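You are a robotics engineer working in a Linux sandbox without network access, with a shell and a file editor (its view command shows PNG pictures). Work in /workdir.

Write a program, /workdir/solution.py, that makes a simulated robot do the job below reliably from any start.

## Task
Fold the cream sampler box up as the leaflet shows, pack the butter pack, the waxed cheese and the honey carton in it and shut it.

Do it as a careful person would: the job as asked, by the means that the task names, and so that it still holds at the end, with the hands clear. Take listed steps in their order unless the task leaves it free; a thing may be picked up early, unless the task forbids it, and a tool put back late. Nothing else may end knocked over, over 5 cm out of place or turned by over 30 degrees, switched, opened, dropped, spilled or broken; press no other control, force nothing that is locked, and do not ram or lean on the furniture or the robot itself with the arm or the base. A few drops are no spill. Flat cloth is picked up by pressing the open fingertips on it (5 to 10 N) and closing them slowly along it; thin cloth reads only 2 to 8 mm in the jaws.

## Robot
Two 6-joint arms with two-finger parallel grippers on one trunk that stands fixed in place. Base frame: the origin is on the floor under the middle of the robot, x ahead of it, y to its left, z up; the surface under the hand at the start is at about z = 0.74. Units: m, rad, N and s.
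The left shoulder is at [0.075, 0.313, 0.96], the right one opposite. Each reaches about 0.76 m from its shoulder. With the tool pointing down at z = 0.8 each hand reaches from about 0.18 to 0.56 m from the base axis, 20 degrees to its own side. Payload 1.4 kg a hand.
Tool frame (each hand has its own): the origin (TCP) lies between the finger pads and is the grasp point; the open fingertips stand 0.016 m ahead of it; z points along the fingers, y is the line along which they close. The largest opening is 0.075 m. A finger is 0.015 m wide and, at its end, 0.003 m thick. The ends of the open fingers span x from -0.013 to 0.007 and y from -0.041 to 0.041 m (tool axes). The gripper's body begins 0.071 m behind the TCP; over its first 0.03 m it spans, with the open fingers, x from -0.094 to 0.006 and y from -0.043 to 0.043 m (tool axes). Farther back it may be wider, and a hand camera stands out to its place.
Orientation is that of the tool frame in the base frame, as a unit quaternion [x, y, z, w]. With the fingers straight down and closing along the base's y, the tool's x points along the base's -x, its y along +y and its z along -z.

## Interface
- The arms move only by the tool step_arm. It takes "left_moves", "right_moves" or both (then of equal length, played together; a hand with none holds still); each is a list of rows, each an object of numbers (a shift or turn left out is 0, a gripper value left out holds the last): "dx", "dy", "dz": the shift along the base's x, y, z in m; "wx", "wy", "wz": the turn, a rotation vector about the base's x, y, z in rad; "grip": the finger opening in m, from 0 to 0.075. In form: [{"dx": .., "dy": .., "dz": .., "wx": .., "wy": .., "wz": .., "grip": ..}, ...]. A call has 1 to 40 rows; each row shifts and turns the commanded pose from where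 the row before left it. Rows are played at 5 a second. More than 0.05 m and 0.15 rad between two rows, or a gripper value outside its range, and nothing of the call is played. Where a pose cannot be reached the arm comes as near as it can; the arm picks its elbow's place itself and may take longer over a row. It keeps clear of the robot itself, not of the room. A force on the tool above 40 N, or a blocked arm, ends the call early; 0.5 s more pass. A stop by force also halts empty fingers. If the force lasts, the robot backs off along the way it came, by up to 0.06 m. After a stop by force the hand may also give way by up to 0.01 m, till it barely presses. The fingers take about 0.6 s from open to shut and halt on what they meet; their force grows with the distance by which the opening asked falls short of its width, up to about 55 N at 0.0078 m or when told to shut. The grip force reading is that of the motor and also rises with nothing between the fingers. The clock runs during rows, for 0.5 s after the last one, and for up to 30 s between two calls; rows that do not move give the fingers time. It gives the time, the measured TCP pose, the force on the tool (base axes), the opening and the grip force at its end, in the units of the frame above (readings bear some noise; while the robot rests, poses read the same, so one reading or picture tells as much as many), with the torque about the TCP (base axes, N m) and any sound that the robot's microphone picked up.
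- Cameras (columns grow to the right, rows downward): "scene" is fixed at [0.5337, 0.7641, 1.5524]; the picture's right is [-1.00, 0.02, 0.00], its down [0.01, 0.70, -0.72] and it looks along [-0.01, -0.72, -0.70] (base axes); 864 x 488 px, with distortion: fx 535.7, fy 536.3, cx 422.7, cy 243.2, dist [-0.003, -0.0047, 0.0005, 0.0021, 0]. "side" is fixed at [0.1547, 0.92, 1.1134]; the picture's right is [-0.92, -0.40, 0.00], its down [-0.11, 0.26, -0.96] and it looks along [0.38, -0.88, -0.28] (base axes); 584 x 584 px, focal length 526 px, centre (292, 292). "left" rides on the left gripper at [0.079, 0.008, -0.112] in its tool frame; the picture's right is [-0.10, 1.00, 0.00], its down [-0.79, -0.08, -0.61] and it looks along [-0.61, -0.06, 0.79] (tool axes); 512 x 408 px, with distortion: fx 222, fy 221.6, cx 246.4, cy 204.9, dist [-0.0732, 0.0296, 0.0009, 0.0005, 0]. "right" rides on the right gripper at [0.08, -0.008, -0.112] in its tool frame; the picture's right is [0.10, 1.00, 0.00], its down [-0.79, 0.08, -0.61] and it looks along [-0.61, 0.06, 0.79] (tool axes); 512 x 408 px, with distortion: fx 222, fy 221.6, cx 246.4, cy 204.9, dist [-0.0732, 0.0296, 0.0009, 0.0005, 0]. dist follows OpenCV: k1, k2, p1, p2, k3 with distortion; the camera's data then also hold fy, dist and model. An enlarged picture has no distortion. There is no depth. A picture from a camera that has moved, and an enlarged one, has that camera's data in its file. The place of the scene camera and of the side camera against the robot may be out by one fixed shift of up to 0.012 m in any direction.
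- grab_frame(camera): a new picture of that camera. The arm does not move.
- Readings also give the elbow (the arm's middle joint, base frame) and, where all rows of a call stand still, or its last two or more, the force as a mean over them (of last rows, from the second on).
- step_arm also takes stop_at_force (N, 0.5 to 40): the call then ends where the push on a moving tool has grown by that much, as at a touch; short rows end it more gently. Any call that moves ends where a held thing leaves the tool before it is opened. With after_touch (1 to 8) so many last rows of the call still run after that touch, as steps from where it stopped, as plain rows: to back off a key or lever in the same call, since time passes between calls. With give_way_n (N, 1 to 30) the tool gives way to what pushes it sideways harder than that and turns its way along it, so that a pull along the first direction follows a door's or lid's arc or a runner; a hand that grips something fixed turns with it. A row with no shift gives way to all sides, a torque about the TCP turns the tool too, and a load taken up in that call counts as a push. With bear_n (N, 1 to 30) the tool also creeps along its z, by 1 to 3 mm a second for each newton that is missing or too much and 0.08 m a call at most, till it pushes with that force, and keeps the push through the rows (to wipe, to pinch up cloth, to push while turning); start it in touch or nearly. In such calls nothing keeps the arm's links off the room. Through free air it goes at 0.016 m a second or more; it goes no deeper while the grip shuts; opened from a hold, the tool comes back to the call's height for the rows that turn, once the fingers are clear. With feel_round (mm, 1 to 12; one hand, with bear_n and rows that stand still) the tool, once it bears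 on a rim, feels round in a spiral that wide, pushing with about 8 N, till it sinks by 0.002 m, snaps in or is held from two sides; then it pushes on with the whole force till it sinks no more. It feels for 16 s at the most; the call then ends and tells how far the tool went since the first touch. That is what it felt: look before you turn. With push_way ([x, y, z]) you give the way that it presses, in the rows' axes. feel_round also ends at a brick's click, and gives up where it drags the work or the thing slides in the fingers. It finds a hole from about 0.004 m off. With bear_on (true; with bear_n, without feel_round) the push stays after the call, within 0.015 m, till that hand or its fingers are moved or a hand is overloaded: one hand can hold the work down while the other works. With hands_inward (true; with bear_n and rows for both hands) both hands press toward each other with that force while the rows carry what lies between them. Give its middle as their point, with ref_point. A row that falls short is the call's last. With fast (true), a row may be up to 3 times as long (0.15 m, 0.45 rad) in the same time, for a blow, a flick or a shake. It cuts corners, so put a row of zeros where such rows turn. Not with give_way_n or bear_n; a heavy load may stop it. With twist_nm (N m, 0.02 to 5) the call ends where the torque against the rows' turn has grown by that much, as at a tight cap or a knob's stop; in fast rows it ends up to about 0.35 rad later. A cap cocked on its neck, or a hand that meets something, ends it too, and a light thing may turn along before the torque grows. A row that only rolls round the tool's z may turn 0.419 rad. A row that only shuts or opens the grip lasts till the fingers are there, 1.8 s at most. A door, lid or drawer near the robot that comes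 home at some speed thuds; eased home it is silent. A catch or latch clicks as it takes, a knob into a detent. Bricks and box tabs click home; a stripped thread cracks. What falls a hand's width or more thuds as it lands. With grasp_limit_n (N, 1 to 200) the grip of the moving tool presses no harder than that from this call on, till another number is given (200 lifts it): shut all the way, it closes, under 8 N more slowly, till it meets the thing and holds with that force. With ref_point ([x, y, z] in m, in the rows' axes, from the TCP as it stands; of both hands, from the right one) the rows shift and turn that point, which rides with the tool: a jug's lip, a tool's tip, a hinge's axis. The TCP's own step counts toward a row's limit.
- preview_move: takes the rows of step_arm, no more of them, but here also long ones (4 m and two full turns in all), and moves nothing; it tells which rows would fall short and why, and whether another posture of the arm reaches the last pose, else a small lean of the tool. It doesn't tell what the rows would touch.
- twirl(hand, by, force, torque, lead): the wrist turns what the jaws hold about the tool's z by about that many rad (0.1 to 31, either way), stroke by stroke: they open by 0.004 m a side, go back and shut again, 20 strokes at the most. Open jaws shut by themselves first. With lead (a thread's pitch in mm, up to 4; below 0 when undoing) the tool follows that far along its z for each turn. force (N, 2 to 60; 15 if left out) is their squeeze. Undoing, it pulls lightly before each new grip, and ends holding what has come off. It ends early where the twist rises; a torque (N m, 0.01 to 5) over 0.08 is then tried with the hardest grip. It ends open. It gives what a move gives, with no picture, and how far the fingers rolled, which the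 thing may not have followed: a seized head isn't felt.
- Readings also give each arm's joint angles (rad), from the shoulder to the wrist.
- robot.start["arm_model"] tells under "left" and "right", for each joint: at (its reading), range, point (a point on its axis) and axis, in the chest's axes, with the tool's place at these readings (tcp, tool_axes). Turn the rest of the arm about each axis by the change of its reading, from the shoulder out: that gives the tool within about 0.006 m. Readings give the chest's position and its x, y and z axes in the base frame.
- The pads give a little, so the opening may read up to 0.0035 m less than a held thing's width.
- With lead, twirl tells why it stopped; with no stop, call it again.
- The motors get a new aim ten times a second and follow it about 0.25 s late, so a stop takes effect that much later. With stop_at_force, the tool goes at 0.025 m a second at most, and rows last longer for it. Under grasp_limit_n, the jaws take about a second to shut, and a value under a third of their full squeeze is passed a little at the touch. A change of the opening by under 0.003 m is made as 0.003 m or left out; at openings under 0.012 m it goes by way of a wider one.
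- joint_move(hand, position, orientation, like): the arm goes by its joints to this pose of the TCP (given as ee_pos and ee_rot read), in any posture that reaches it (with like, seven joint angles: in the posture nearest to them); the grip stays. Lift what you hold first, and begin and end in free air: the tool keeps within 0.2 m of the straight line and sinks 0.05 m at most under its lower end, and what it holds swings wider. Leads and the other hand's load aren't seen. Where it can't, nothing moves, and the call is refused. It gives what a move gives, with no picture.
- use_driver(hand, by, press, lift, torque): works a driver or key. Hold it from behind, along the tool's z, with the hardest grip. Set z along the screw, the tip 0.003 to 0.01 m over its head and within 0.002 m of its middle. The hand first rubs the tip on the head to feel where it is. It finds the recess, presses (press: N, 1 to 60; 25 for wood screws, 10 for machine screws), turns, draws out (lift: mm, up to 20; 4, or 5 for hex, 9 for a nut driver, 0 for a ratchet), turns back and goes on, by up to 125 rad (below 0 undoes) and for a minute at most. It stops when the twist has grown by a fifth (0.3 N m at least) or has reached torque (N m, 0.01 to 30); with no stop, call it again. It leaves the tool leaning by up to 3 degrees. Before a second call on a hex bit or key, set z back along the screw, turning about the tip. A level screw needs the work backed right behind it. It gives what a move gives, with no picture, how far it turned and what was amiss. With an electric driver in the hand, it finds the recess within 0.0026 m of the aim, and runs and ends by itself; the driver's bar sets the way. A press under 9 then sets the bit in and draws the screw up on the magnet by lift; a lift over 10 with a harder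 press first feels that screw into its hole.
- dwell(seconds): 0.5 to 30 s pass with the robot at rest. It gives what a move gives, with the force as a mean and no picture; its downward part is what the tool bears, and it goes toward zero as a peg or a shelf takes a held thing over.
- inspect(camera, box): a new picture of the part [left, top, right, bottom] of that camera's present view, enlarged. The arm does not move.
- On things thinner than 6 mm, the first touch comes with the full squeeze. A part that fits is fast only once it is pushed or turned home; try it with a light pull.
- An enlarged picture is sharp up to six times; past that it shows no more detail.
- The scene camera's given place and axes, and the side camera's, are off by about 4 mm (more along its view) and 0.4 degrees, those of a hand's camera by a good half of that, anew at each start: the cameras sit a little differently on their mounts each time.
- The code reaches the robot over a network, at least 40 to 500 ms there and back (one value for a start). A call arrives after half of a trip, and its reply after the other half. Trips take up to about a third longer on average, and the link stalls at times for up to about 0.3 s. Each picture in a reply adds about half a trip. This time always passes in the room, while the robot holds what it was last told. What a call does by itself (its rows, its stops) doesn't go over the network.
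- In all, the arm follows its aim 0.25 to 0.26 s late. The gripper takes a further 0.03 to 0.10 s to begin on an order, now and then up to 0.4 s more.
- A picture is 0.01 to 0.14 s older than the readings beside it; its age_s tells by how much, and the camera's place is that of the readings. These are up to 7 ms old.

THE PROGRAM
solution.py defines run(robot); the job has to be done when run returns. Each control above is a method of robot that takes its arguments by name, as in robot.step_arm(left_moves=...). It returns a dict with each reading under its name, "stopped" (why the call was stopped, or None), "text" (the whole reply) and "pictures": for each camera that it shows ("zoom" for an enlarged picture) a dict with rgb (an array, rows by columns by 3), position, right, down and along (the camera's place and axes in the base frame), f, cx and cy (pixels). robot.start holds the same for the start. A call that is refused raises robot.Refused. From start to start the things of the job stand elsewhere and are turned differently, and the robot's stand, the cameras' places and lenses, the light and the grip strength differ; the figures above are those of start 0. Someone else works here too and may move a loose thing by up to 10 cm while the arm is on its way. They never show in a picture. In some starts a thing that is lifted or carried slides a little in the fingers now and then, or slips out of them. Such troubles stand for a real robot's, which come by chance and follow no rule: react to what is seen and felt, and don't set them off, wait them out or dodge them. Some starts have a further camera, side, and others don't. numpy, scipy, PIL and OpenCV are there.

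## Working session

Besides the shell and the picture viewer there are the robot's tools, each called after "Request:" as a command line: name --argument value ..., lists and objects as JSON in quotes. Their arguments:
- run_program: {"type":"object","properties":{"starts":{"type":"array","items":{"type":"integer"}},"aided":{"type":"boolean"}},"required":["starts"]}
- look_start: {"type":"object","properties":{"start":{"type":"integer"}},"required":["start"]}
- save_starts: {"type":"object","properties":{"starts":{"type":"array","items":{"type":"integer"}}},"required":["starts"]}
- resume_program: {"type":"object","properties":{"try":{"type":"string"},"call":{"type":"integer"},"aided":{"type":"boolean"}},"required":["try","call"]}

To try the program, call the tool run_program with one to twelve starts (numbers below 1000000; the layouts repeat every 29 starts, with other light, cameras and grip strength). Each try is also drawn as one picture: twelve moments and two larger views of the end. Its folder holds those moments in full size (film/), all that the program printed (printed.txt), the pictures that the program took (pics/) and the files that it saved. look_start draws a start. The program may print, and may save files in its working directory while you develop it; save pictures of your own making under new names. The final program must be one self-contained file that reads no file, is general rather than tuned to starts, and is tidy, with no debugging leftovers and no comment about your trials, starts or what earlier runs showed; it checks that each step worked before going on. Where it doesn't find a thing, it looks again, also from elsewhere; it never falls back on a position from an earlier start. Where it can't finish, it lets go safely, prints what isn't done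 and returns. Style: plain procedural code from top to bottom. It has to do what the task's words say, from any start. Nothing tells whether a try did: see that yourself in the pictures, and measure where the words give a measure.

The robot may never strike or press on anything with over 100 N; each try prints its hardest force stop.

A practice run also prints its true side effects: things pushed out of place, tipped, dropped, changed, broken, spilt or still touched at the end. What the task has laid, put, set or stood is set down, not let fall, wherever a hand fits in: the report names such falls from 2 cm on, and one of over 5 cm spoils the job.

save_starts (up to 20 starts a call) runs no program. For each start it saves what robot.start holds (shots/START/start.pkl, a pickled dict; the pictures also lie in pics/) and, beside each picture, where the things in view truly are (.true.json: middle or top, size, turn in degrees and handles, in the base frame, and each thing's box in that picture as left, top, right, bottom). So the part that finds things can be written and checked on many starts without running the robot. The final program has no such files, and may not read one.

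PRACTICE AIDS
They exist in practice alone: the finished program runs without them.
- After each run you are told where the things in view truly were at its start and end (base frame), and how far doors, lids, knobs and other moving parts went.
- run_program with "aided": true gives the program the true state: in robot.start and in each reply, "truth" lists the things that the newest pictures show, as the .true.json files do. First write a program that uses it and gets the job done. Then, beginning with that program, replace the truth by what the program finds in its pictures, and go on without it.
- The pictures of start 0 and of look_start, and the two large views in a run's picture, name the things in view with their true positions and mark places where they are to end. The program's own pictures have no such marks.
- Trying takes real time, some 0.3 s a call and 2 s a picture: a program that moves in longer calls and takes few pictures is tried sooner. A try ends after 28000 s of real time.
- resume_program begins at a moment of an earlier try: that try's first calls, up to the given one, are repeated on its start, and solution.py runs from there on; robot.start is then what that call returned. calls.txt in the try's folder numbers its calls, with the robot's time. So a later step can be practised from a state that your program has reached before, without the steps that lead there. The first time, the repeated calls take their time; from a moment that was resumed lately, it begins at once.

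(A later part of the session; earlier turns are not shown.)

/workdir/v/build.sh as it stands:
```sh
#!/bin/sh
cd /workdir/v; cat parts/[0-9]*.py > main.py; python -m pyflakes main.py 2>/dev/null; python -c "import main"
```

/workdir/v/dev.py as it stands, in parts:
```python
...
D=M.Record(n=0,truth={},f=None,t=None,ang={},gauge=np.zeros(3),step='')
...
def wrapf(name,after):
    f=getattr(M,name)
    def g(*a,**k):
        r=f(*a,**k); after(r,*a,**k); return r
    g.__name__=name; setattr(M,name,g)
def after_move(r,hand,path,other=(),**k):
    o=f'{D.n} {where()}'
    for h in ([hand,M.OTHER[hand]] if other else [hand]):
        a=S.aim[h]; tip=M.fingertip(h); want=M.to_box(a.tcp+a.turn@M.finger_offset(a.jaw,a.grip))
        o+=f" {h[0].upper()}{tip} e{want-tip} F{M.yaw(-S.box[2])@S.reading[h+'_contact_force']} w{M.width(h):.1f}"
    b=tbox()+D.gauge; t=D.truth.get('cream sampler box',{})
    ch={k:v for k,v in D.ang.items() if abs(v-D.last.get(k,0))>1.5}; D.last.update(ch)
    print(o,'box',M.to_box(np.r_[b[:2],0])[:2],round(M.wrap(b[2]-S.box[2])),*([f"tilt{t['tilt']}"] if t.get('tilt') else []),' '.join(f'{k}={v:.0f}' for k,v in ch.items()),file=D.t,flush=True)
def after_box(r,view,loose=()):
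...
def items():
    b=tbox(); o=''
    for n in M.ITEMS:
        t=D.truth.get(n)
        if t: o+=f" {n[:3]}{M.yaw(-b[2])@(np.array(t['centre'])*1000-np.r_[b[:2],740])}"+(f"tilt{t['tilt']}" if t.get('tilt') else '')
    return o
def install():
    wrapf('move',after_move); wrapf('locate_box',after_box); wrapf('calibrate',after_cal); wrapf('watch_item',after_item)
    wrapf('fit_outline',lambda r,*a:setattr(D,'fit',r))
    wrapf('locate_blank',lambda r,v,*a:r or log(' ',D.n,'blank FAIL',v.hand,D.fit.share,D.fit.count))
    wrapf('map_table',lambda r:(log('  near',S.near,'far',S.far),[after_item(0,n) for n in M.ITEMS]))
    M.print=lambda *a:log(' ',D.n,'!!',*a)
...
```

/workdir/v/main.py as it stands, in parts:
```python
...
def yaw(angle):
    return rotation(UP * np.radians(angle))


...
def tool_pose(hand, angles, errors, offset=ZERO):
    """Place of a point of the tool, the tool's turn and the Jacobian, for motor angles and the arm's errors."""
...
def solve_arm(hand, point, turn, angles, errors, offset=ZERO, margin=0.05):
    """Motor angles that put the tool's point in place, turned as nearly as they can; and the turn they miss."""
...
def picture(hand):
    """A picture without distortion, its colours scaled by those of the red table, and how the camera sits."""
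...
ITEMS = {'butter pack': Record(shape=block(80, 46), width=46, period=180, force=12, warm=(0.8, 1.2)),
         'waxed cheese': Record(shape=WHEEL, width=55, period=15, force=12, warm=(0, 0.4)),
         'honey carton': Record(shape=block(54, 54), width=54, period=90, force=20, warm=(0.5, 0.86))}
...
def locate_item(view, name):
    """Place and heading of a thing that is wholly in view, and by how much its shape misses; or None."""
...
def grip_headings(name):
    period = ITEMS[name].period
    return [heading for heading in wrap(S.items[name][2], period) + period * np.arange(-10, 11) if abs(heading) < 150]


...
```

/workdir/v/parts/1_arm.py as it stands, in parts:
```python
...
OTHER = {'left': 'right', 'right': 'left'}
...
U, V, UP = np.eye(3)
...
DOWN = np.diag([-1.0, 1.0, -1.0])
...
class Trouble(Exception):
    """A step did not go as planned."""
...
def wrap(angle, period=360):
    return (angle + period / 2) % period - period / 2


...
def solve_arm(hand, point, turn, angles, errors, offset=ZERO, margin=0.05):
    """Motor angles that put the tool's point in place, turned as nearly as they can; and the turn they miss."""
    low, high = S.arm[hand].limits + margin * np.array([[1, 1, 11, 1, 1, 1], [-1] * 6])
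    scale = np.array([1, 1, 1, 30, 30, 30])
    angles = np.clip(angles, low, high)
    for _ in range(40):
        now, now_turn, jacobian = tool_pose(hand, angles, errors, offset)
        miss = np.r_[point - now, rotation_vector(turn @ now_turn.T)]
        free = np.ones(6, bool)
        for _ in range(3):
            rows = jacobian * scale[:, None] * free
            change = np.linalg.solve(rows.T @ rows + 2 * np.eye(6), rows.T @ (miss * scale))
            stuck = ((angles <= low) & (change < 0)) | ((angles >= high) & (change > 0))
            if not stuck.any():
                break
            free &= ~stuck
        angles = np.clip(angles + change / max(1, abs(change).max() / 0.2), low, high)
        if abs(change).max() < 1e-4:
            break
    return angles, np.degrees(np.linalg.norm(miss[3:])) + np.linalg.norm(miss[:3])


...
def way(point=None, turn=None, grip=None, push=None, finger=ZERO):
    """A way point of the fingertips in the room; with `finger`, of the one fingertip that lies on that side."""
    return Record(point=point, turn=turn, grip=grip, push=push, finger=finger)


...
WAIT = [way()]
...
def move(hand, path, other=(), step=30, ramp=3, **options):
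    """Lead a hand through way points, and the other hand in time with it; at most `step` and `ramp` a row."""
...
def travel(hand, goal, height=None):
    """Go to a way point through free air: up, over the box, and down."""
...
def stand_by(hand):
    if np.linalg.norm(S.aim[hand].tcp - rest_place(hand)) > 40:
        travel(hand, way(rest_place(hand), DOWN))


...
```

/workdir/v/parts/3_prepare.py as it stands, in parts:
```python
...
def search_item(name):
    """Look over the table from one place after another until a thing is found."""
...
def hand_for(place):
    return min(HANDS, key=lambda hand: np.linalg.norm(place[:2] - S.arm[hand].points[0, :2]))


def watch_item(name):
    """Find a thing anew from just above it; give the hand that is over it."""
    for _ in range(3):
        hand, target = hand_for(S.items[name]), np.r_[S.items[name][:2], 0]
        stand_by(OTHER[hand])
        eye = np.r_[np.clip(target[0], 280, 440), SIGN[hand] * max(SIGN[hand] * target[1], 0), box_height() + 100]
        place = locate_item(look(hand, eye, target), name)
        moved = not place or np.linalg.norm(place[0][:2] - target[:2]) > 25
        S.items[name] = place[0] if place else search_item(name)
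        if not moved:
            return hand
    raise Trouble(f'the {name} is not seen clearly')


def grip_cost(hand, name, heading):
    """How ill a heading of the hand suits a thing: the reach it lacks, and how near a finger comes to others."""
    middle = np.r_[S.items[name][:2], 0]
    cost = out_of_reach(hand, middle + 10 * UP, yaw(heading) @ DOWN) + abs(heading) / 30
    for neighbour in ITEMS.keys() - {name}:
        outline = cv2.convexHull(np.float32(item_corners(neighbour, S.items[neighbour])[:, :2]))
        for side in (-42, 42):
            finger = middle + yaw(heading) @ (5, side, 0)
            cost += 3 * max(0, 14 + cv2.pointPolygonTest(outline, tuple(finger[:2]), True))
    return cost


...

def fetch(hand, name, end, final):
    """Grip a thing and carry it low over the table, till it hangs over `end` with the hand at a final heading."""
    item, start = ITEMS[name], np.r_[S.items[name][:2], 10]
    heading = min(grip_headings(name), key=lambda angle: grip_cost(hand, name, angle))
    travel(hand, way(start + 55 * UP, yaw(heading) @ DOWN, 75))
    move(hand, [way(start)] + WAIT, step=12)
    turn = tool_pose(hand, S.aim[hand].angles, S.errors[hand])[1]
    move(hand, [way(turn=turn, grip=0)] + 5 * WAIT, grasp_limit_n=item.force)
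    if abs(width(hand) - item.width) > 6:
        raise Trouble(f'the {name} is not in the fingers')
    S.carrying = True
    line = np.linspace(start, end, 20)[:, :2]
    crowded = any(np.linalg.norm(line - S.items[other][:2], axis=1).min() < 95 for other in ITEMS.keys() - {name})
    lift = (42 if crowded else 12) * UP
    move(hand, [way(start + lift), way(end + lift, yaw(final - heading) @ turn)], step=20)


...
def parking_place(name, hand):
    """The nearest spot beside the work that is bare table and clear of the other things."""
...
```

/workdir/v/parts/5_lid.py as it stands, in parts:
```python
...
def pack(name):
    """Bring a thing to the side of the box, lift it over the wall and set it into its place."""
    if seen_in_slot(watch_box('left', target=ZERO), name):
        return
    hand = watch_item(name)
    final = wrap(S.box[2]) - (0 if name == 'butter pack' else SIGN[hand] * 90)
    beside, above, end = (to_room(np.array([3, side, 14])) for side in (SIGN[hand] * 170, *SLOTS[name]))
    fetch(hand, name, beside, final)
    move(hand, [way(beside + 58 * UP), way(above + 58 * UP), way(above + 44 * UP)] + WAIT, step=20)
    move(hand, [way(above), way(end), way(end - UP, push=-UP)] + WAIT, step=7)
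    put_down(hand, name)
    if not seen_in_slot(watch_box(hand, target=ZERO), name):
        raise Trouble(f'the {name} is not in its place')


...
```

```bash
cd /workdir; ls shots; python - <<'E'
import json,glob,numpy as np
for s in sorted(int(x.split('/')[1]) for x in glob.glob('shots/*')):
    T={}
    for f in glob.glob(f'shots/{s}/pics/*.true.json'):
        d=json.load(open(f))
        for t in (d if isinstance(d,list) else d.get('things',d.get('truth',[]))): T[t['name']]=t
    o=f'{s:2d} '
    for n in ('cream sampler box','butter pack','waxed cheese','honey carton'):
        t=T.get(n)
        if t:
            c=np.array(t['centre'])*1000; r=np.hypot(c[0]-60,abs(c[1])-300)
            o+=f"{n[:6]} ({c[0]:4.0f},{c[1]:5.0f},{t.get('yaw',0):5.0f}) r{r:.0f}  "
    print(o)
E
cat > w/t1.py <<'E'
import sys,pickle; sys.path.insert(0,'/workdir/v')
import main as M, numpy as np
np.set_printoptions(precision=2,suppress=True)
S=M.S
st,d=pickle.load(open('/workdir/runs/087_start8/ck_42.pkl','rb')); vars(S).update(st)
print(S.arm['right'].limits, S.arm['right'].points[0])
for p in ([552,-490,10],[552,-490,65],[552,-490,95],[552,-490,150]):
  for h in M.grip_headings('honey carton'):
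    a,m=M.solve_arm('right',np.array(p,float),M.yaw(h)@M.DOWN,np.array([0,.5,1.4,1.2,1.57,0]),S.errors['right'],M.TIP)
    print(p,round(h),a,round(m,1),M.tool_pose('right',a,S.errors['right'],M.TIP)[0]-p)
E
python w/t1.py; python v/sh.py 087_start8 t 42 70
```

```text
0
1
10
11
12
13
14
15
16
17
18
19
2
3
4
5
6
7
8
9
 0 cream  ( 390,   58,  -91) r409  butter ( 530,  231,  123) r475  waxed  ( 478,  353, -108) r421  honey  ( 494, -320,   81) r434  
 1 cream  ( 407,   57,  109) r424  butter ( 435,  307,  -62) r375  waxed  ( 262,  276,  175) r203  honey  ( 245, -260, -163) r189  
 2 cream  ( 454,  -69,   81) r457  butter ( 504,  144,  128) r471  waxed  ( 377,  123,  137) r363  honey  ( 466, -427,  -83) r425  
 3 cream  ( 430,   21, -103) r463  butter ( 471,  286,   50) r411  waxed  ( 361,  310,  -93) r301  honey  ( 292, -176,  109) r263  
 4 cream  ( 401, -104, -111) r393  butter ( 487,  113,   99) r466  waxed  ( 259,  169,   39) r238  honey  ( 351, -388,  -80) r304  
 5 cream  ( 435,   48,  -83) r452  butter ( 511,  314,  -95) r451  waxed  ( 313,  253,   55) r257  honey  ( 393, -238,   93) r339  
 6 cream  ( 435,  -13, -128) r472  butter ( 437,  241,   82) r382  waxed  ( 351,  253,  -94) r295  honey  ( 563, -310,  -18) r503  
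 7 cream  ( 281, -149, -111) r268  butter ( 498,  126,  145) r471  waxed  ( 404,  102,    7) r397  honey  ( 433, -482,  174) r415  
 8 cream  ( 524, -144,  155) r490  butter ( 513,  126, -111) r485  waxed  ( 416,  193,   99) r372  honey  ( 545, -493,  -52) r522  
 9 cream  ( 476,   22,   70) r500  butter ( 454,  217,  170) r403  waxed  ( 455,  350,  151) r398  honey  ( 439, -248,   25) r383  
10 cream  ( 417,  -28,  -74) r449  butter ( 497,  183,  -40) r452  waxed  ( 256,  146,  -89) r249  honey  ( 335, -352,   -9) r280  
11 cream  ( 450,  -22,  -70) r479  butter ( 292,  178,  -95) r262  waxed  ( 470,  174,   76) r429  honey  ( 264, -379,  113) r219  
12 cream  ( 443,  -70, -100) r447  butter ( 478,  193,  -69) r431  waxed  ( 298,  177,  113) r268  honey  ( 406, -307,  171) r346  
13 cream  ( 301, -158,  -94) r280  butter ( 534,   74,  -47) r525  waxed  ( 312,   82, -156) r333  honey  ( 526, -356,  168) r469  
14 cream  ( 404,  -69,  -70) r414  butter ( 475,  182,  150) r431  waxed  ( 303,  246,   58) r249  honey  ( 406, -308, -151) r346  
15 cream  ( 427, -125,  -79) r407  butter ( 430,  156,   38) r397  waxed  ( 323,  135,   32) r310  honey  ( 481, -329,   73) r422  
16 cream  ( 432,  -41,  129) r453  butter ( 417,  196, -116) r372  waxed  ( 251,  189,  115) r221  honey  ( 446, -290,    7) r386  
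17 cream  ( 347, -151, -113) r323  butter ( 512,  108,   63) r491  waxed  ( 278,  135,  -35) r273  honey  ( 241, -373,  -53) r195  
18 cream  ( 388,  -47,  -73) r414  butter ( 490,  240, -168) r434  waxed  ( 485,  146, -152) r452  honey  ( 434, -394,  178) r386  
19 cream  ( 348,  102,  -71) r349  butter ( 504,  360,  -72) r448  waxed  ( 251,  292,   43) r191  honey  ( 286, -141,   26) r276  
[[-2.58 -1.54  0.03 -1.54  0.03 -2.06]
 [ 3.02  2.06  3.05  1.54  3.11  2.06]] [  60.  -300.2  179.1]
[552, -490, 10] -145 [-0.45  1.21  0.78  1.21  1.53  2.01] 3.2 [-0.04 -0.08 -0.  ]
[552, -490, 10] -55 [-0.42  1.31  0.58  1.15  1.55  0.54] 10.0 [-0.52  0.23 -0.05]
[552, -490, 10] 35 [-0.32  1.31  0.58  1.19  1.56 -0.96] 7.6 [-0.41  0.13 -0.04]
[552, -490, 10] 125 [-0.25  1.29  0.65  1.3   1.72 -2.01] 27.6 [ 0.18  0.73 -0.  ]
[552, -490, 65] -145 [-0.45  1.17  0.64  1.39  1.53  2.01] 3.2 [-0.04 -0.08 -0.  ]
[552, -490, 65] -55 [-0.42  1.2   0.58  1.23  1.55  0.54] 12.0 [-0.62  0.27 -0.14]
[552, -490, 65] 35 [-0.31  1.2   0.58  1.26  1.56 -0.97] 9.6 [-0.52  0.16 -0.11]
[552, -490, 65] 125 [-0.25  1.22  0.58  1.42  1.71 -2.01] 27.6 [ 0.12  0.75 -0.01]
[552, -490, 95] -145 [-0.46  1.14  0.58  1.49  1.51  2.01] 8.8 [-4.91  1.83  1.3 ]
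[552, -490, 95] -55 [-0.42  1.14  0.58  1.26  1.55  0.54] 13.7 [-0.7   0.31 -0.21]
[552, -490, 95] 35 [-0.31  1.14  0.58  1.3   1.56 -0.97] 11.3 [-0.6   0.19 -0.17]
[552, -490, 95] 125 [-0.23  1.16  0.58  1.49  1.77 -2.01] 33.7 [-5.73  2.99  1.52]
[552, -490, 150] -145 [-0.45  1.02  0.61  1.49  1.53  2.01] 6.3 [-0.23 -0.   -0.13]
[552, -490, 150] -55 [-0.33  1.02  0.58  1.49  1.9   1.42] 70.3 [-16.91   8.04   2.14]
[552, -490, 150] 35 [-0.37  1.02  0.58  1.49  1.37 -1.61] 52.1 [-13.42   4.08   1.64]
[552, -490, 150] 125 [-0.25  1.04  0.6   1.49  1.71 -2.01] 28.5 [-0.07  0.84 -0.16]
# 087_start8
43 watch_item:803 R[351.4 60.3 138.3] e[-0.1 2.1 1.7] F[-0.1 -1.4 -0.7] w0.0 box [0. 0.] 0
44 watch_item:803 R[351.4 60.3 138.4] e[-0.1 2.1 1.6] F[-1.4 -1.2 -0.4] w0.0 box [0. 0.] 0
46 let_go:327 L[-336.9 -417.2 231.7] e[-0.9 -0.4 -1.7] F[1.1 -0.5 0.1] w0.0 box [0. 0.] 0
47 let_go:327 R[351.5 60.4 138.4] e[-0.1 2. 1.6] F[-0.9 -1. 0.7] w0.0 box [0. 0.] 0
48 let_go:332 R[364.8 35.2 188.7] e[-1.2 0.2 3.4] F[-0.7 -0.1 0.4] w0.0 box [0. 0.] 0
51 watch_item:803 L[-254.7 -241.8 142.4] e[-0.1 0.4 -2.4] F[-0.2 -2.5 0.] w0.0 box [0. 0.] 0
52 watch_item:803 L[-254.8 -241.8 142.4] e[-0. 0.4 -2.4] F[0.6 -2.1 0.1] w0.0 box [0. 0.] 0
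54 fetch:832 L[-254. -231.7 68.1] e[-0.7 -2.5 -3.1] F[-0.8 3.6 -0.6] w74.9 box [0. 0.] 0
55 fetch:833 L[-254. -234.3 14.3] e[-0.7 0.1 -4.3] F[-0.1 -0. 1.2] w74.9 box [0. 0.] 0
56 fetch:835 L[-254.5 -235.5 11.3] e[-0.2 1.3 -1.3] F[1. 1. 0.3] w1.0 box [0. 0.] 0
57 let_go:327 R[276.7 -128.4 225.5] e[0.3 -0.3 0.5] F[0.1 0.4 0.5] w0.0 box [0. 0.] 0
58 let_go:327 L[-254.5 -235.5 11.3] e[-0.2 1.3 -1.3] F[0.5 0.1 -0.2] w1.0 box [0. 0.] 0
59 let_go:332 L[-254.8 -234.7 116.5] e[0.1 0.5 3.5] F[0.2 -0.8 -0.8] w1.0 box [0. 0.] 0
62 watch_item:803 L[-256.5 -233.9 140.8] e[1.8 -0.3 -0.8] F[0.5 -2.2 -0.8] w1.0 box [0. 0.] 0
63 watch_item:803 L[-256.4 -233.9 140.8] e[1.7 -0.2 -0.8] F[-0.1 -1.9 -0.4] w1.0 box [0. 0.] 0
65 watch_item:803 L[-242.6 -210.1 137.] e[-0.2 0.8 3.] F[-1.4 5.6 0.3] w1.0 box [0. 0.] 0
66 watch_item:803 L[-242.4 -210.2 136.7] e[-0.4 0.9 3.3] F[-0. 1.2 -0.1] w1.0 box [0. 0.] 0
68 fetch:832 L[-255.7 -179.3 69.1] e[-1.3 -1.8 -4.1] F[1.1 -3.8 0.4] w74.9 box [0. 0.] 0
69 fetch:833 L[-256.5 -179.5 13.4] e[-0.6 -1.6 -3.4] F[-0.8 0.5 1.1] w74.9 box [0. 0.] 0
70 fetch:835 L[-256.4 -180.1 11.1] e[-0.6 -1. -1.1] F[-0.4 0.7 0.6] w53.5 box [0. 0.] 0
```

```bash
cd /workdir; sed -n 1,22p runs/087_start13/log.txt; python v/sh.py 087_start13 t 42 80 | grep -v watch_item; python v/sh.py 087_start3 s | head -20; grep -n "prise_up" runs/087_start3/trace.txt | head -20
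```

```text
  33 cal [2.5 4.  1.9 1.9 2.7 0.7 2.4 1.8] gauge [-0.2  6.8  1.9]
  near 144.0 far 681.0
  40 butter [526.3  86.3 133.1] err [-7.4  5.5] 0
  40 waxed  [306.   92.3  -2.3] err [-5.7  3.5] 4
  40 honey  [ 529.4 -342.2   -9. ] err [3.7 7. ] 3
== 0 finding the box and the things ok n=40 t=56 cpu=2 [ 301. -158.   -4.]  
  44 waxed  [308.   88.4  -6. ] err [-3.7 -0.4] 0
  53 butter [526.3  81.8 -45.5] err [-7.5  1. ] 2
  58 !! clear_table: the butter pack has slipped out
  69 butter [572.5   2.5 -46.3] err [-8.3  3.7] 3
== 1 making room ok n=75 t=121 cpu=1 [ 301. -158.   -4.]  
  78 box l ok 1.00/209 [ 298.1 -154.4   -2.4] err [-2.7 -3.2 -0.3] 
  87 box l ok 1.00/206 [331.6 -15.3   1.1] err [-1.2 -3.1 -0.8] 
  96 box l ok 1.00/209 [331.3  -2.4   0.3] err [-0.5 -3.2 -0.6] 
== 2 laying the box square ok n=96 t=162 cpu=1 [332.  -6.  -1.]  
  122 cal [2.2 1.2 2.1 1.9 3.2 2.  2.9 1.9 2.1 1.7 2.3 1.7 1.4 2.3 2.  3.4] gauge [-0.6  8.4  0.7]
== 3 measuring the box ok n=122 t=207 cpu=2 [332.  -6.  -1.]  
  125 box l ok 1.00/209 [332.2   1.3  -0.4] err [ 0.8 -1.1 -0.1] Rs=1/-0
  136 box l ok 1.00/206 [332.5   5.4  -0.7] err [ 0.1 -1.  -0.4] Rs=24/20
  161 box r ok 0.96/189 [330.4   7.4  -0.5] err [-2.   0.  -0.2] Rs=85/83
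== 4 the right side ok n=161 t=270 cpu=1 [333.  -1.  -1.] Rs=83 
  164 box r ok 0.97/195 [330.4   7.3  -0.3] err [-2.  -0.1 -0. ] Ls=1/0
# 087_start13
45 fetch:832 L[-0.6 238.6 67.8] e[-0.8 1.1 -2.8] F[1.4 0.1 1.5] w74.9 box [0. 0.] 0
46 fetch:833 L[-1.1 238.1 11.5] e[-0.3 1.6 -1.5] F[2.1 -0.9 -1.5] w74.9 box [0. 0.] 0
47 fetch:835 L[-1.3 239.4 10.4] e[-0.1 0.3 -0.4] F[1.5 -0.7 1.] w53.4 box [0. 0.] 0
48 fetch:842 L[-12. 571.3 20.6] e[-0.5 -0.2 1.4] F[3.9 0.9 -1.] w53.4 box [0. 0.] 0
49 park:871 L[-12.1 571.1 9.] e[-0.4 -0. 1.] F[0.4 -0.6 1.2] w53.4 box [0. 0.] 0
50 put_down:851 L[-15. 571.1 76.4] e[2.5 0.1 3.6] F[-0.3 -0.8 -2.4] w69.4 box [0. 0.] 0
54 fetch:832 L[212.9 242.5 59.4] e[4. -1.4 5.6] F[2.1 -1.1 -1.1] w74.9 box [0. 0.] 0
55 fetch:833 L[217.2 240.5 11.] e[-0.3 0.6 -1.] F[-7.2 3.7 -0.3] w74.9 box [0. 0.] 0
56 fetch:835 L[214.2 241.7 5.1] e[2.8 -0.6 4.9] F[8.9 -3.8 -1.4] w49.9 box [0. 0.] 0
57 fetch:842 L[159. 578.7 23.1] e[-0.5 -1.4 -1.1] F[0.6 -0.9 0.1] w0.4 box [0. 0.] 0
58 park:871 L[157.5 577.5 9.9] e[0.9 -0.2 0.1] F[-0.5 -1.1 0.1] w0.4 box [0. 0.] 0
59 let_go:327 R[-4.5 -188.6 231.2] e[0.6 -0.5 -1.2] F[-1.1 0.5 0.4] w0.0 box [0. 0.] 0
60 let_go:327 L[158.2 577.3 10.8] e[0.2 0.1 -0.8] F[-1.9 -0.3 0.6] w0.4 box [0. 0.] 0
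61 let_go:332 L[152.2 575.4 115.8] e[1.9 0.3 4.2] F[-4.3 -1.5 -1.2] w0.4 box [0. 0.] 0
70 fetch:832 L[262.9 163.8 64.1] e[3.1 -0.4 0.9] F[-8.1 3.7 -0.4] w74.9 box [0. 0.] 0
71 fetch:833 L[265. 163. 15.] e[1. 0.4 -5.] F[-3.8 0.5 1.4] w74.9 box [0. 0.] 0
72 fetch:835 L[269.2 163.5 14.9] e[-3.2 -0.1 -4.9] F[8.9 -5.1 0.9] w47.6 box [0. 0.] 0
73 fetch:842 L[153.6 575.4 16.3] e[4.8 1.9 5.7] F[2.8 0.7 -1.4] w47.2 box [0. 0.] 0
74 park:871 L[155.5 576.5 12.5] e[2.9 0.8 -2.5] F[-0.4 0.3 2.5] w47.2 box [0. 0.] 0
75 put_down:851 L[153.9 575.6 73.3] e[4.5 1.8 6.7] F[-0. 0.6 -0.8] w63.2 box [0. 0.] 0
76 watch_box:897 L[43. 40.4 248.2] e[-11.8 8.9 1.8] F[-5.4 4.8 -5.9] w0.0 box [0. 0.] 0
77 watch_box:897 L[47. 35.9 257.8] e[-15.8 13.3 -7.8] F[-2.8 1.8 -2.7] w0.0 box [0. 0.] 0
79 drag_blank:928 L[52.8 131.5 22.3] e[-2.5 4.2 -4.3] F[-0.5 -0.5 1.] w0.0 box [2.5 3.3] 0
80 drag_blank:928 R[56.7 -138.5 19.6] e[-0.9 1.1 -1.6] F[-1.7 -0.8 1.] w0.0 box [2.5 3.3] 0
# 087_start3
  157 * prise_up:1015 stopped stopped in row 11 (left hand): the force on the tool passed its limit at 40 N (the readings are from after the stop); the commanded pose is now the measured one
  157 !! fold_side: stopped in row 11 (left hand): the force on the tool passed its limit at 40 N (the readings are from after the stop); the commanded pose is now the measured one
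  314 !! fold_front: the front wall stands at 52 degrees
  343 !! fold_front: the front wall stands at 52 degrees
  360 !! fold_front: the rolled wall is not in the fingers
  379 !! fold_front: the rolled wall is not in the fingers
== 11 the front wall FAILED n=385 t=786 cpu=3 [373. -37.  91.] Rfe=82 Lfe=81 iw=72 wt=13 fw=52 Rs=84 Ls=82 Rbe=95 Lbe=93 
88:115 prise_up:1004 R[   1.8 -162.1   14.3] e[-1.8  0.6 -2.3] F[-1.2  0.4  1.7] w75.0 box [-0.1  0.3] 0 
89:116 prise_up:1005 R[   1.8 -144.6   -0.4] e[-1.8 -5.9  0.4] F[ 1.4 -0.2 -0.3] w75.0 box [0.6 5.4] -1 
90:117 prise_up:1008 R[  5.6 -70.5   2.4] e[-3.8  0.9  0.6] F[-1.5  3.8 21.8] w74.3 box [0.6 5.4] -1 
91:118 prise_up:1009 R[  5.1 -75.3   2.1] e[-3.3  5.7  0.9] F[-1.3 -0.1 20.9] w73.3 box [0.6 5.4] -1 
92:119 prise_up:1015 R[  0.9 -74.1   4.6] e[ 0.9  4.4 -1.6] F[-0.1 -5.4 21. ] w61.3 box [1.5 7.4] -1 Rs=24
93:120 prise_up:1016 R[  2.2 -85.   59.5] e[-0.4  0.4  3.5] F[ 2.   2.  -1.5] w75.0 box [0.5 7.4] -1 Rs=20
123:153 prise_up:1004 L[  3.  162.7  16.1] e[-3.  -1.2 -4.1] F[0.8 0.4 0.9] w75.0 box [ 0.8 -2. ] -1 
124:154 prise_up:1005 L[  2.3 145.7   0.4] e[-2.3  4.8 -0.4] F[-0.9  1.2 -0.4] w75.0 box [ 2. -5.] -1 
125:155 prise_up:1008 L[ 4.5 72.3  2.7] e[-2.2 -1.6  0.3] F[-2.6 -5.1 19.8] w74.3 box [ 2. -5.] -1 
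126:156 prise_up:1009 L[ 4.4 76.7  2.2] e[-2.1 -6.1  0.8] F[-0.6 -0.6 20.1] w72.7 box [ 1.9 -4. ] -1 
229:276 prise_up:1004 R[-180.8   28.1   14.4] e[ 0.3  1.9 -2.4] F[-0.7  0.2  2.1] w75.0 box [ 0.3 -1.3] 0 
230:277 prise_up:1005 R[-165.5   28.9   -0.1] e[-4.   1.1  0.1] F[-0.6  0.4  0. ] w75.0 box [ 6.3 -1.2] -1 fw=0
231:278 prise_up:1008 R[-94.4  27.    1.4] e[3.8 1.9 1.6] F[ 1.8  0.5 17.7] w75.0 box [ 6.3 -1.2] -1 
232:279 prise_up:1009 R[-98.2  27.2   1.3] e[7.7 1.7 1.7] F[ 1.5 -0.9 19.3] w71.6 box [ 5.3 -1.2] -1 
233:280 prise_up:1015 R[-98.7  30.9   5. ] e[ 8.2 -2.  -2. ] F[-3.1  0.5 19.1] w60.9 box [ 6.3 -1.2] -1 iw=15 wt=39
234:281 prise_up:1016 R[-106.8   26.4   61.4] e[1.2 2.5 1.6] F[ 2.8 -2.4 -1.3] w74.8 box [10.4 -2. ] -1 iw=1 wt=14
```

```bash
cd /workdir; for s in 0 3 8 13; do echo $s; grep -h "prise_up:101[56]" runs/087_start$s/trace.txt; done; sed -n 119,130p runs/087_start3/trace.txt
```

```text
0
118 prise_up:1015 R[  0.3 -78.6   2.8] e[-0.7  7.1  0.2] F[-2.1 -5.8 20.6] w56.4 box [0.2 6.2] -1 Rs=19
119 prise_up:1016 R[  0.1 -87.5  59.9] e[-0.5  1.   3.1] F[ 4.2  4.4 -0.8] w75.0 box [0.2 6.2] -1 
153 prise_up:1015 L[ 1.2 85.1  5. ] e[ 0.1 -8.  -2. ] F[ 1.1  2.1 21. ] w58.8 box [ 0.6 -2.4] -1 Ls=44
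154 prise_up:1016 L[ 3.8 93.8 60.9] e[-2.5 -1.8  2.1] F[ 1.3 -1.4 -0.8] w74.7 box [ 0.6 -2.4] -1 Ls=18
276 prise_up:1015 R[-100.3   29.2    3.7] e[10.7 -0.6 -0.7] F[-5.7  2.8 21.1] w56.4 box [5.7 1.2] 0 wt=13
277 prise_up:1016 R[-104.7   26.9   62.1] e[0.1 1.8 0.9] F[-0.3  1.8 -0.9] w75.0 box [5.7 1.2] 0 
317 prise_up:1015 R[-97.1  30.1   3.8] e[ 8.5  0.  -0.8] F[-1.6 -1.2 18.3] w56.3 box [5.2 0.3] -2 tilt11 fw=10 wt=54 iw=13
318 prise_up:1016 R[-105.8   28.3   60.4] e[2.2 1.9 2.6] F[ 1.2 -0.8 -2.4] w75.0 box [5.2 1.3] -2 fw=23 wt=23 iw=0
339 prise_up:1015 R[-96.4  29.8   3.1] e[ 7.7 -0.3 -0.1] F[-4.6  3.3 20.2] w55.6 box [3.8 1. ] 0 tilt3 fw=3 wt=61 iw=12
340 prise_up:1016 R[-105.7   25.9   62.5] e[2.  3.5 0.5] F[ 4.  -3.7 -1.7] w74.5 box [3.8 1. ] 0 fw=16 wt=27 iw=0
3
119 prise_up:1015 R[  0.9 -74.1   4.6] e[ 0.9  4.4 -1.6] F[-0.1 -5.4 21. ] w61.3 box [1.5 7.4] -1 Rs=24
120 prise_up:1016 R[  2.2 -85.   59.5] e[-0.4  0.4  3.5] F[ 2.   2.  -1.5] w75.0 box [0.5 7.4] -1 Rs=20
280 prise_up:1015 R[-98.7  30.9   5. ] e[ 8.2 -2.  -2. ] F[-3.1  0.5 19.1] w60.9 box [ 6.3 -1.2] -1 iw=15 wt=39
281 prise_up:1016 R[-106.8   26.4   61.4] e[1.2 2.5 1.6] F[ 2.8 -2.4 -1.3] w74.8 box [10.4 -2. ] -1 iw=1 wt=14
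8
156 prise_up:1015 R[ -0.1 -76.8   5.7] e[ 2.2  7.1 -2.7] F[ 3.   1.9 21.4] w61.7 box [2.  4.4] 0 Rs=49
157 prise_up:1016 R[  3.7 -85.8  60.8] e[-1.6  1.   2.2] F[1.9 2.3 1.1] w74.9 box [2.  5.4] 0 Rs=21
214 prise_up:1015 L[ 1.4 74.9  5.8] e[ 0.7 -5.1 -2.8] F[-2.4  4.9 20.4] w63.8 box [ 1.5 -5.8] 0 Ls=51
215 prise_up:1016 L[ 3.  84.2 60.7] e[-0.8  0.6  2.3] F[-1.5  0.7 -1. ] w74.9 box [ 1.7 -8.8] 0 Ls=21
333 prise_up:1015 R[-95.7  33.6   6.6] e[ 6.4 -2.9 -3.6] F[-0.9 -0.4 23.8] w63.1 box [ 8.9 -2. ] -1 wt=27 iw=27
334 prise_up:1016 R[-104.4   29.2   61. ] e[0.1 1.4 2. ] F[ 3.1 -3.6 -1.1] w74.9 box [10.9 -3. ] -1 wt=8 iw=7
13
131 prise_up:1015 R[ -0.4 -77.2   5.7] e[ 1.7  5.  -2.7] F[-0.4  0.3 21.8] w61.2 box [0.1 6.1] 0 Rs=41
132 prise_up:1016 R[  2.1 -87.3  60.3] e[-0.7  0.1  2.7] F[-1.5 -0.6 -1. ] w74.9 box [0.2 5.1] 0 Rs=20
170 prise_up:1015 L[ 2.8 72.4  2. ] e[-0.9 -2.3  1. ] F[ 1.9 -1.8 19.4] w56.9 box [ 4.1 -6.9] 0 Ls=20
171 prise_up:1016 L[ 4.1 85.1 60.4] e[-2.3  0.1  2.6] F[ 2.1 -3.7 -1. ] w74.9 box [ 4.1 -6.9] 0 
290 prise_up:1015 R[-98.2  33.3   5.9] e[ 6.6 -2.2 -2.9] F[-0.5 -2.  18.3] w60.8 box [7.1 0. ] -1 wt=38 iw=15
291 prise_up:1016 R[-107.3   29.2   60.7] e[0.7 1.9 2.3] F[ 0.7 -0.1 -0.8] w74.9 box [8.1 0. ] -1 wt=14 iw=2
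147 watch_box:897 R[ 37.9 -50.5 252. ] e[-1.1 -0.8 -2. ] F[-2.5 -1.1  0.1] w0.0 box [-0.3  0.2] 0 
149 watch_box:897 R[ 37.  -51.3 251.7] e[-0.5 -0.  -1.7] F[-0.8 -1.7 -0.7] w0.0 box [ 0.4 -1.9] -1 
150 watch_box:897 R[ 37.1 -51.2 251.8] e[-0.6 -0.  -1.8] F[-1.2  0.2 -0.8] w0.0 box [ 0.4 -1.9] -1 
152 stand_by:307 R[ -20.5 -357.8  231.6] e[-0.4  1.8 -1.6] F[ 2.7 -0.1  1.2] w0.0 box [ 0.8 -2. ] -1 
153 prise_up:1004 L[  3.  162.7  16.1] e[-3.  -1.2 -4.1] F[0.8 0.4 0.9] w75.0 box [ 0.8 -2. ] -1 
154 prise_up:1005 L[  2.3 145.7   0.4] e[-2.3  4.8 -0.4] F[-0.9  1.2 -0.4] w75.0 box [ 2. -5.] -1 
155 prise_up:1008 L[ 4.5 72.3  2.7] e[-2.2 -1.6  0.3] F[-2.6 -5.1 19.8] w74.3 box [ 2. -5.] -1 
156 prise_up:1009 L[ 4.4 76.7  2.2] e[-2.1 -6.1  0.8] F[-0.6 -0.6 20.1] w72.7 box [ 1.9 -4. ] -1 
158 let_go:327 L[  4.6 105.1  24.4] e[-3.5  1.1  0.7] F[ 1.1 -0.6  1.5] w74.3 box [ 2. -6.] -1 Ls=20
159 let_go:332 L[  5.4  65.8 109.7] e[-3.9  7.  10.3] F[ 4.9 -3.8 -0.2] w74.5 box [ 2. -6.] -1 
160 let_go:327 R[ -21.4 -357.3  231.3] e[-0.1 -0.  -0. ] F[ 0.2  0.4 -0.6] w0.0 box [ 2. -6.] -1 
163 watch_box:897 R[ 37.9 -50.2 250.1] e[-1.4 -1.1 -0.1] F[-2.6 -1.5 -1.8] w0.0 box [ 2. -6.] -1 
```

```bash
cd /workdir; python - <<'E'
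p='v/parts/1_arm.py'; s=open(p).read()
a=s.index("        free = np.ones(6, bool)"); b=s.index("        if abs(change).max() < 1e-4:")
s=s[:a]+'''        rows, wanted = jacobian * scale[:, None], miss * scale
        damping = (2 + 60 * np.linalg.norm(wanted)) * np.eye(6)
        change, free = np.zeros(6), np.ones(6, bool)
        for _ in range(4):
            some = rows * free
            change += np.linalg.solve(some.T @ some + damping, some.T @ (wanted - rows @ change))
            allowed = np.clip(change, np.maximum(low - angles, -0.3), np.minimum(high - angles, 0.3))
            if (allowed == change).all():
                break
            free &= allowed == change
            change = allowed * ~free
        angles = angles + allowed
'''+s[b:].replace("if abs(change).max() < 1e-4:","if abs(allowed).max() < 1e-4:")
open(p,'w').write(s)

p='v/parts/3_prepare.py'; s=open(p).read()
a=s.index('def watch_item'); b=s.index('def grip_cost')
s=s[:a]+s[b:]
a=s.index('def fetch'); b=s.index("    move(hand, [way(start)] + WAIT, step=12)")
s=s[:a]+'''def hover_over(name):
    """Hold an open hand just over a thing, until a picture from there finds it in place; give hand and heading."""
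    for _ in range(4):
        hand, last = hand_for(S.items[name]), S.items[name][:2]
        heading = min(grip_headings(name), key=lambda angle: grip_cost(hand, name, angle))
        stand_by(OTHER[hand])
        travel(hand, way(np.r_[last, 70], yaw(heading) @ DOWN, 75))
        move(hand, 2 * WAIT)
        place = locate_item(picture(hand), name)
        S.items[name] = place[0] if place else search_item(name)
        twist = wrap(S.items[name][2] - heading, ITEMS[name].period)
        if place and np.linalg.norm(S.items[name][:2] - last) < 12 and abs(twist) < 8:
            return hand, heading + twist
    raise Trouble(f'the {name} is not seen clearly')


def fetch(hand, name, heading, end, final):
    """Grip a thing and carry it low over the table, till it hangs over `end` with the hand at a final heading."""
    item, start = ITEMS[name], np.r_[S.items[name][:2], 10]
    move(hand, [way(start + 40 * UP, yaw(heading) @ DOWN), way(start)] + WAIT, step=12)
'''+s[b:].split('\n',1)[1]
s=s.replace('''    hand = watch_item(name)
    end = parking_place(name, hand) + 10 * UP
    fetch(hand, name, end, 0)''','''    hand, heading = hover_over(name)
    end = parking_place(name, hand) + 10 * UP
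    fetch(hand, name, heading, end, 0)''')
open(p,'w').write(s)
p='v/parts/5_lid.py'; s=open(p).read()
s=s.replace("    hand = watch_item(name)\n","    hand, heading = hover_over(name)\n").replace("fetch(hand, name, beside, final)","fetch(hand, name, heading, beside, final)")
open(p,'w').write(s)

p='v/dev.py'; s=open(p).read()
s=s.replace("wrapf('watch_item',after_item)","wrapf('hover_over',after_item)")
s=s.replace("""    print(o,'box',""","""    for n in M.ITEMS:
        q=D.truth.get(n)
        if q:
            c=np.r_[np.array(q['centre'])*1000-(0,0,740),q.get('yaw',0),q.get('tilt',0)]
            if np.abs(c-D.last.get(n,0))[[0,1,2,4]].max()>2.5: o+=f' {n[:3]}{c.round().astype(int)}'; D.last[n]=c
    print(o,'box',""")
open(p,'w').write(s)
E
sh v/build.sh; python w/t1.py | cut -c1-110; cat > solution.py <<'E'
import sys; sys.path.insert(0,'/workdir/v')
import dev
def run(robot): dev.run(robot)
E
```

```text
[[-2.58 -1.54  0.03 -1.54  0.03 -2.06]
 [ 3.02  2.06  3.05  1.54  3.11  2.06]] [  60.  -300.2  179.1]
[552, -490, 10] -145 [-0.45  1.21  0.78  1.21  1.53  2.01] 3.2 [-0.04 -0.08 -0.  ]
[552, -490, 10] -55 [-0.42  1.31  0.58  1.15  1.55  0.54] 10.0 [-0.52  0.23 -0.05]
[552, -490, 10] 35 [-0.32  1.31  0.58  1.19  1.56 -0.96] 7.6 [-0.41  0.13 -0.04]
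[552, -490, 10] 125 [-0.25  1.24  0.76  1.21  1.71 -2.01] 27.7 [ 0.11  0.76 -0.01]
[552, -490, 65] -145 [-0.45  1.17  0.64  1.39  1.53  2.01] 3.2 [-0.04 -0.08 -0.  ]
[552, -490, 65] -55 [-0.42  1.2   0.58  1.23  1.55  0.54] 12.0 [-0.62  0.27 -0.14]
[552, -490, 65] 35 [-0.31  1.2   0.58  1.26  1.56 -0.97] 9.6 [-0.52  0.16 -0.11]
[552, -490, 65] 125 [-0.25  1.17  0.68  1.35  1.71 -2.01] 27.7 [ 0.07  0.77 -0.02]
[552, -490, 95] -145 [-0.45  1.14  0.58  1.46  1.53  2.01] 3.4 [-0.09 -0.06 -0.01]
[552, -490, 95] -55 [-0.42  1.14  0.58  1.26  1.55  0.54] 13.7 [-0.7   0.31 -0.21]
[552, -490, 95] 35 [-0.31  1.14  0.58  1.3   1.56 -0.97] 11.3 [-0.6   0.19 -0.17]
[552, -490, 95] 125 [-0.25  1.14  0.62  1.43  1.71 -2.01] 27.8 [ 0.03  0.79 -0.04]
[552, -490, 150] -145 [-0.45  1.03  0.58  1.49  1.55  2.01] 10.5 [ 3.57 -1.49 -0.72]
[552, -490, 150] -55 [-0.42  1.03  0.58  1.3   1.55  0.55] 17.9 [-0.89  0.39 -0.38]
[552, -490, 150] 35 [-0.31  1.03  0.58  1.34  1.56 -0.98] 15.4 [-0.8   0.25 -0.32]
[552, -490, 150] 125 [-0.25  1.04  0.6   1.49  1.71 -2.01] 28.5 [-0.07  0.84 -0.16]
```

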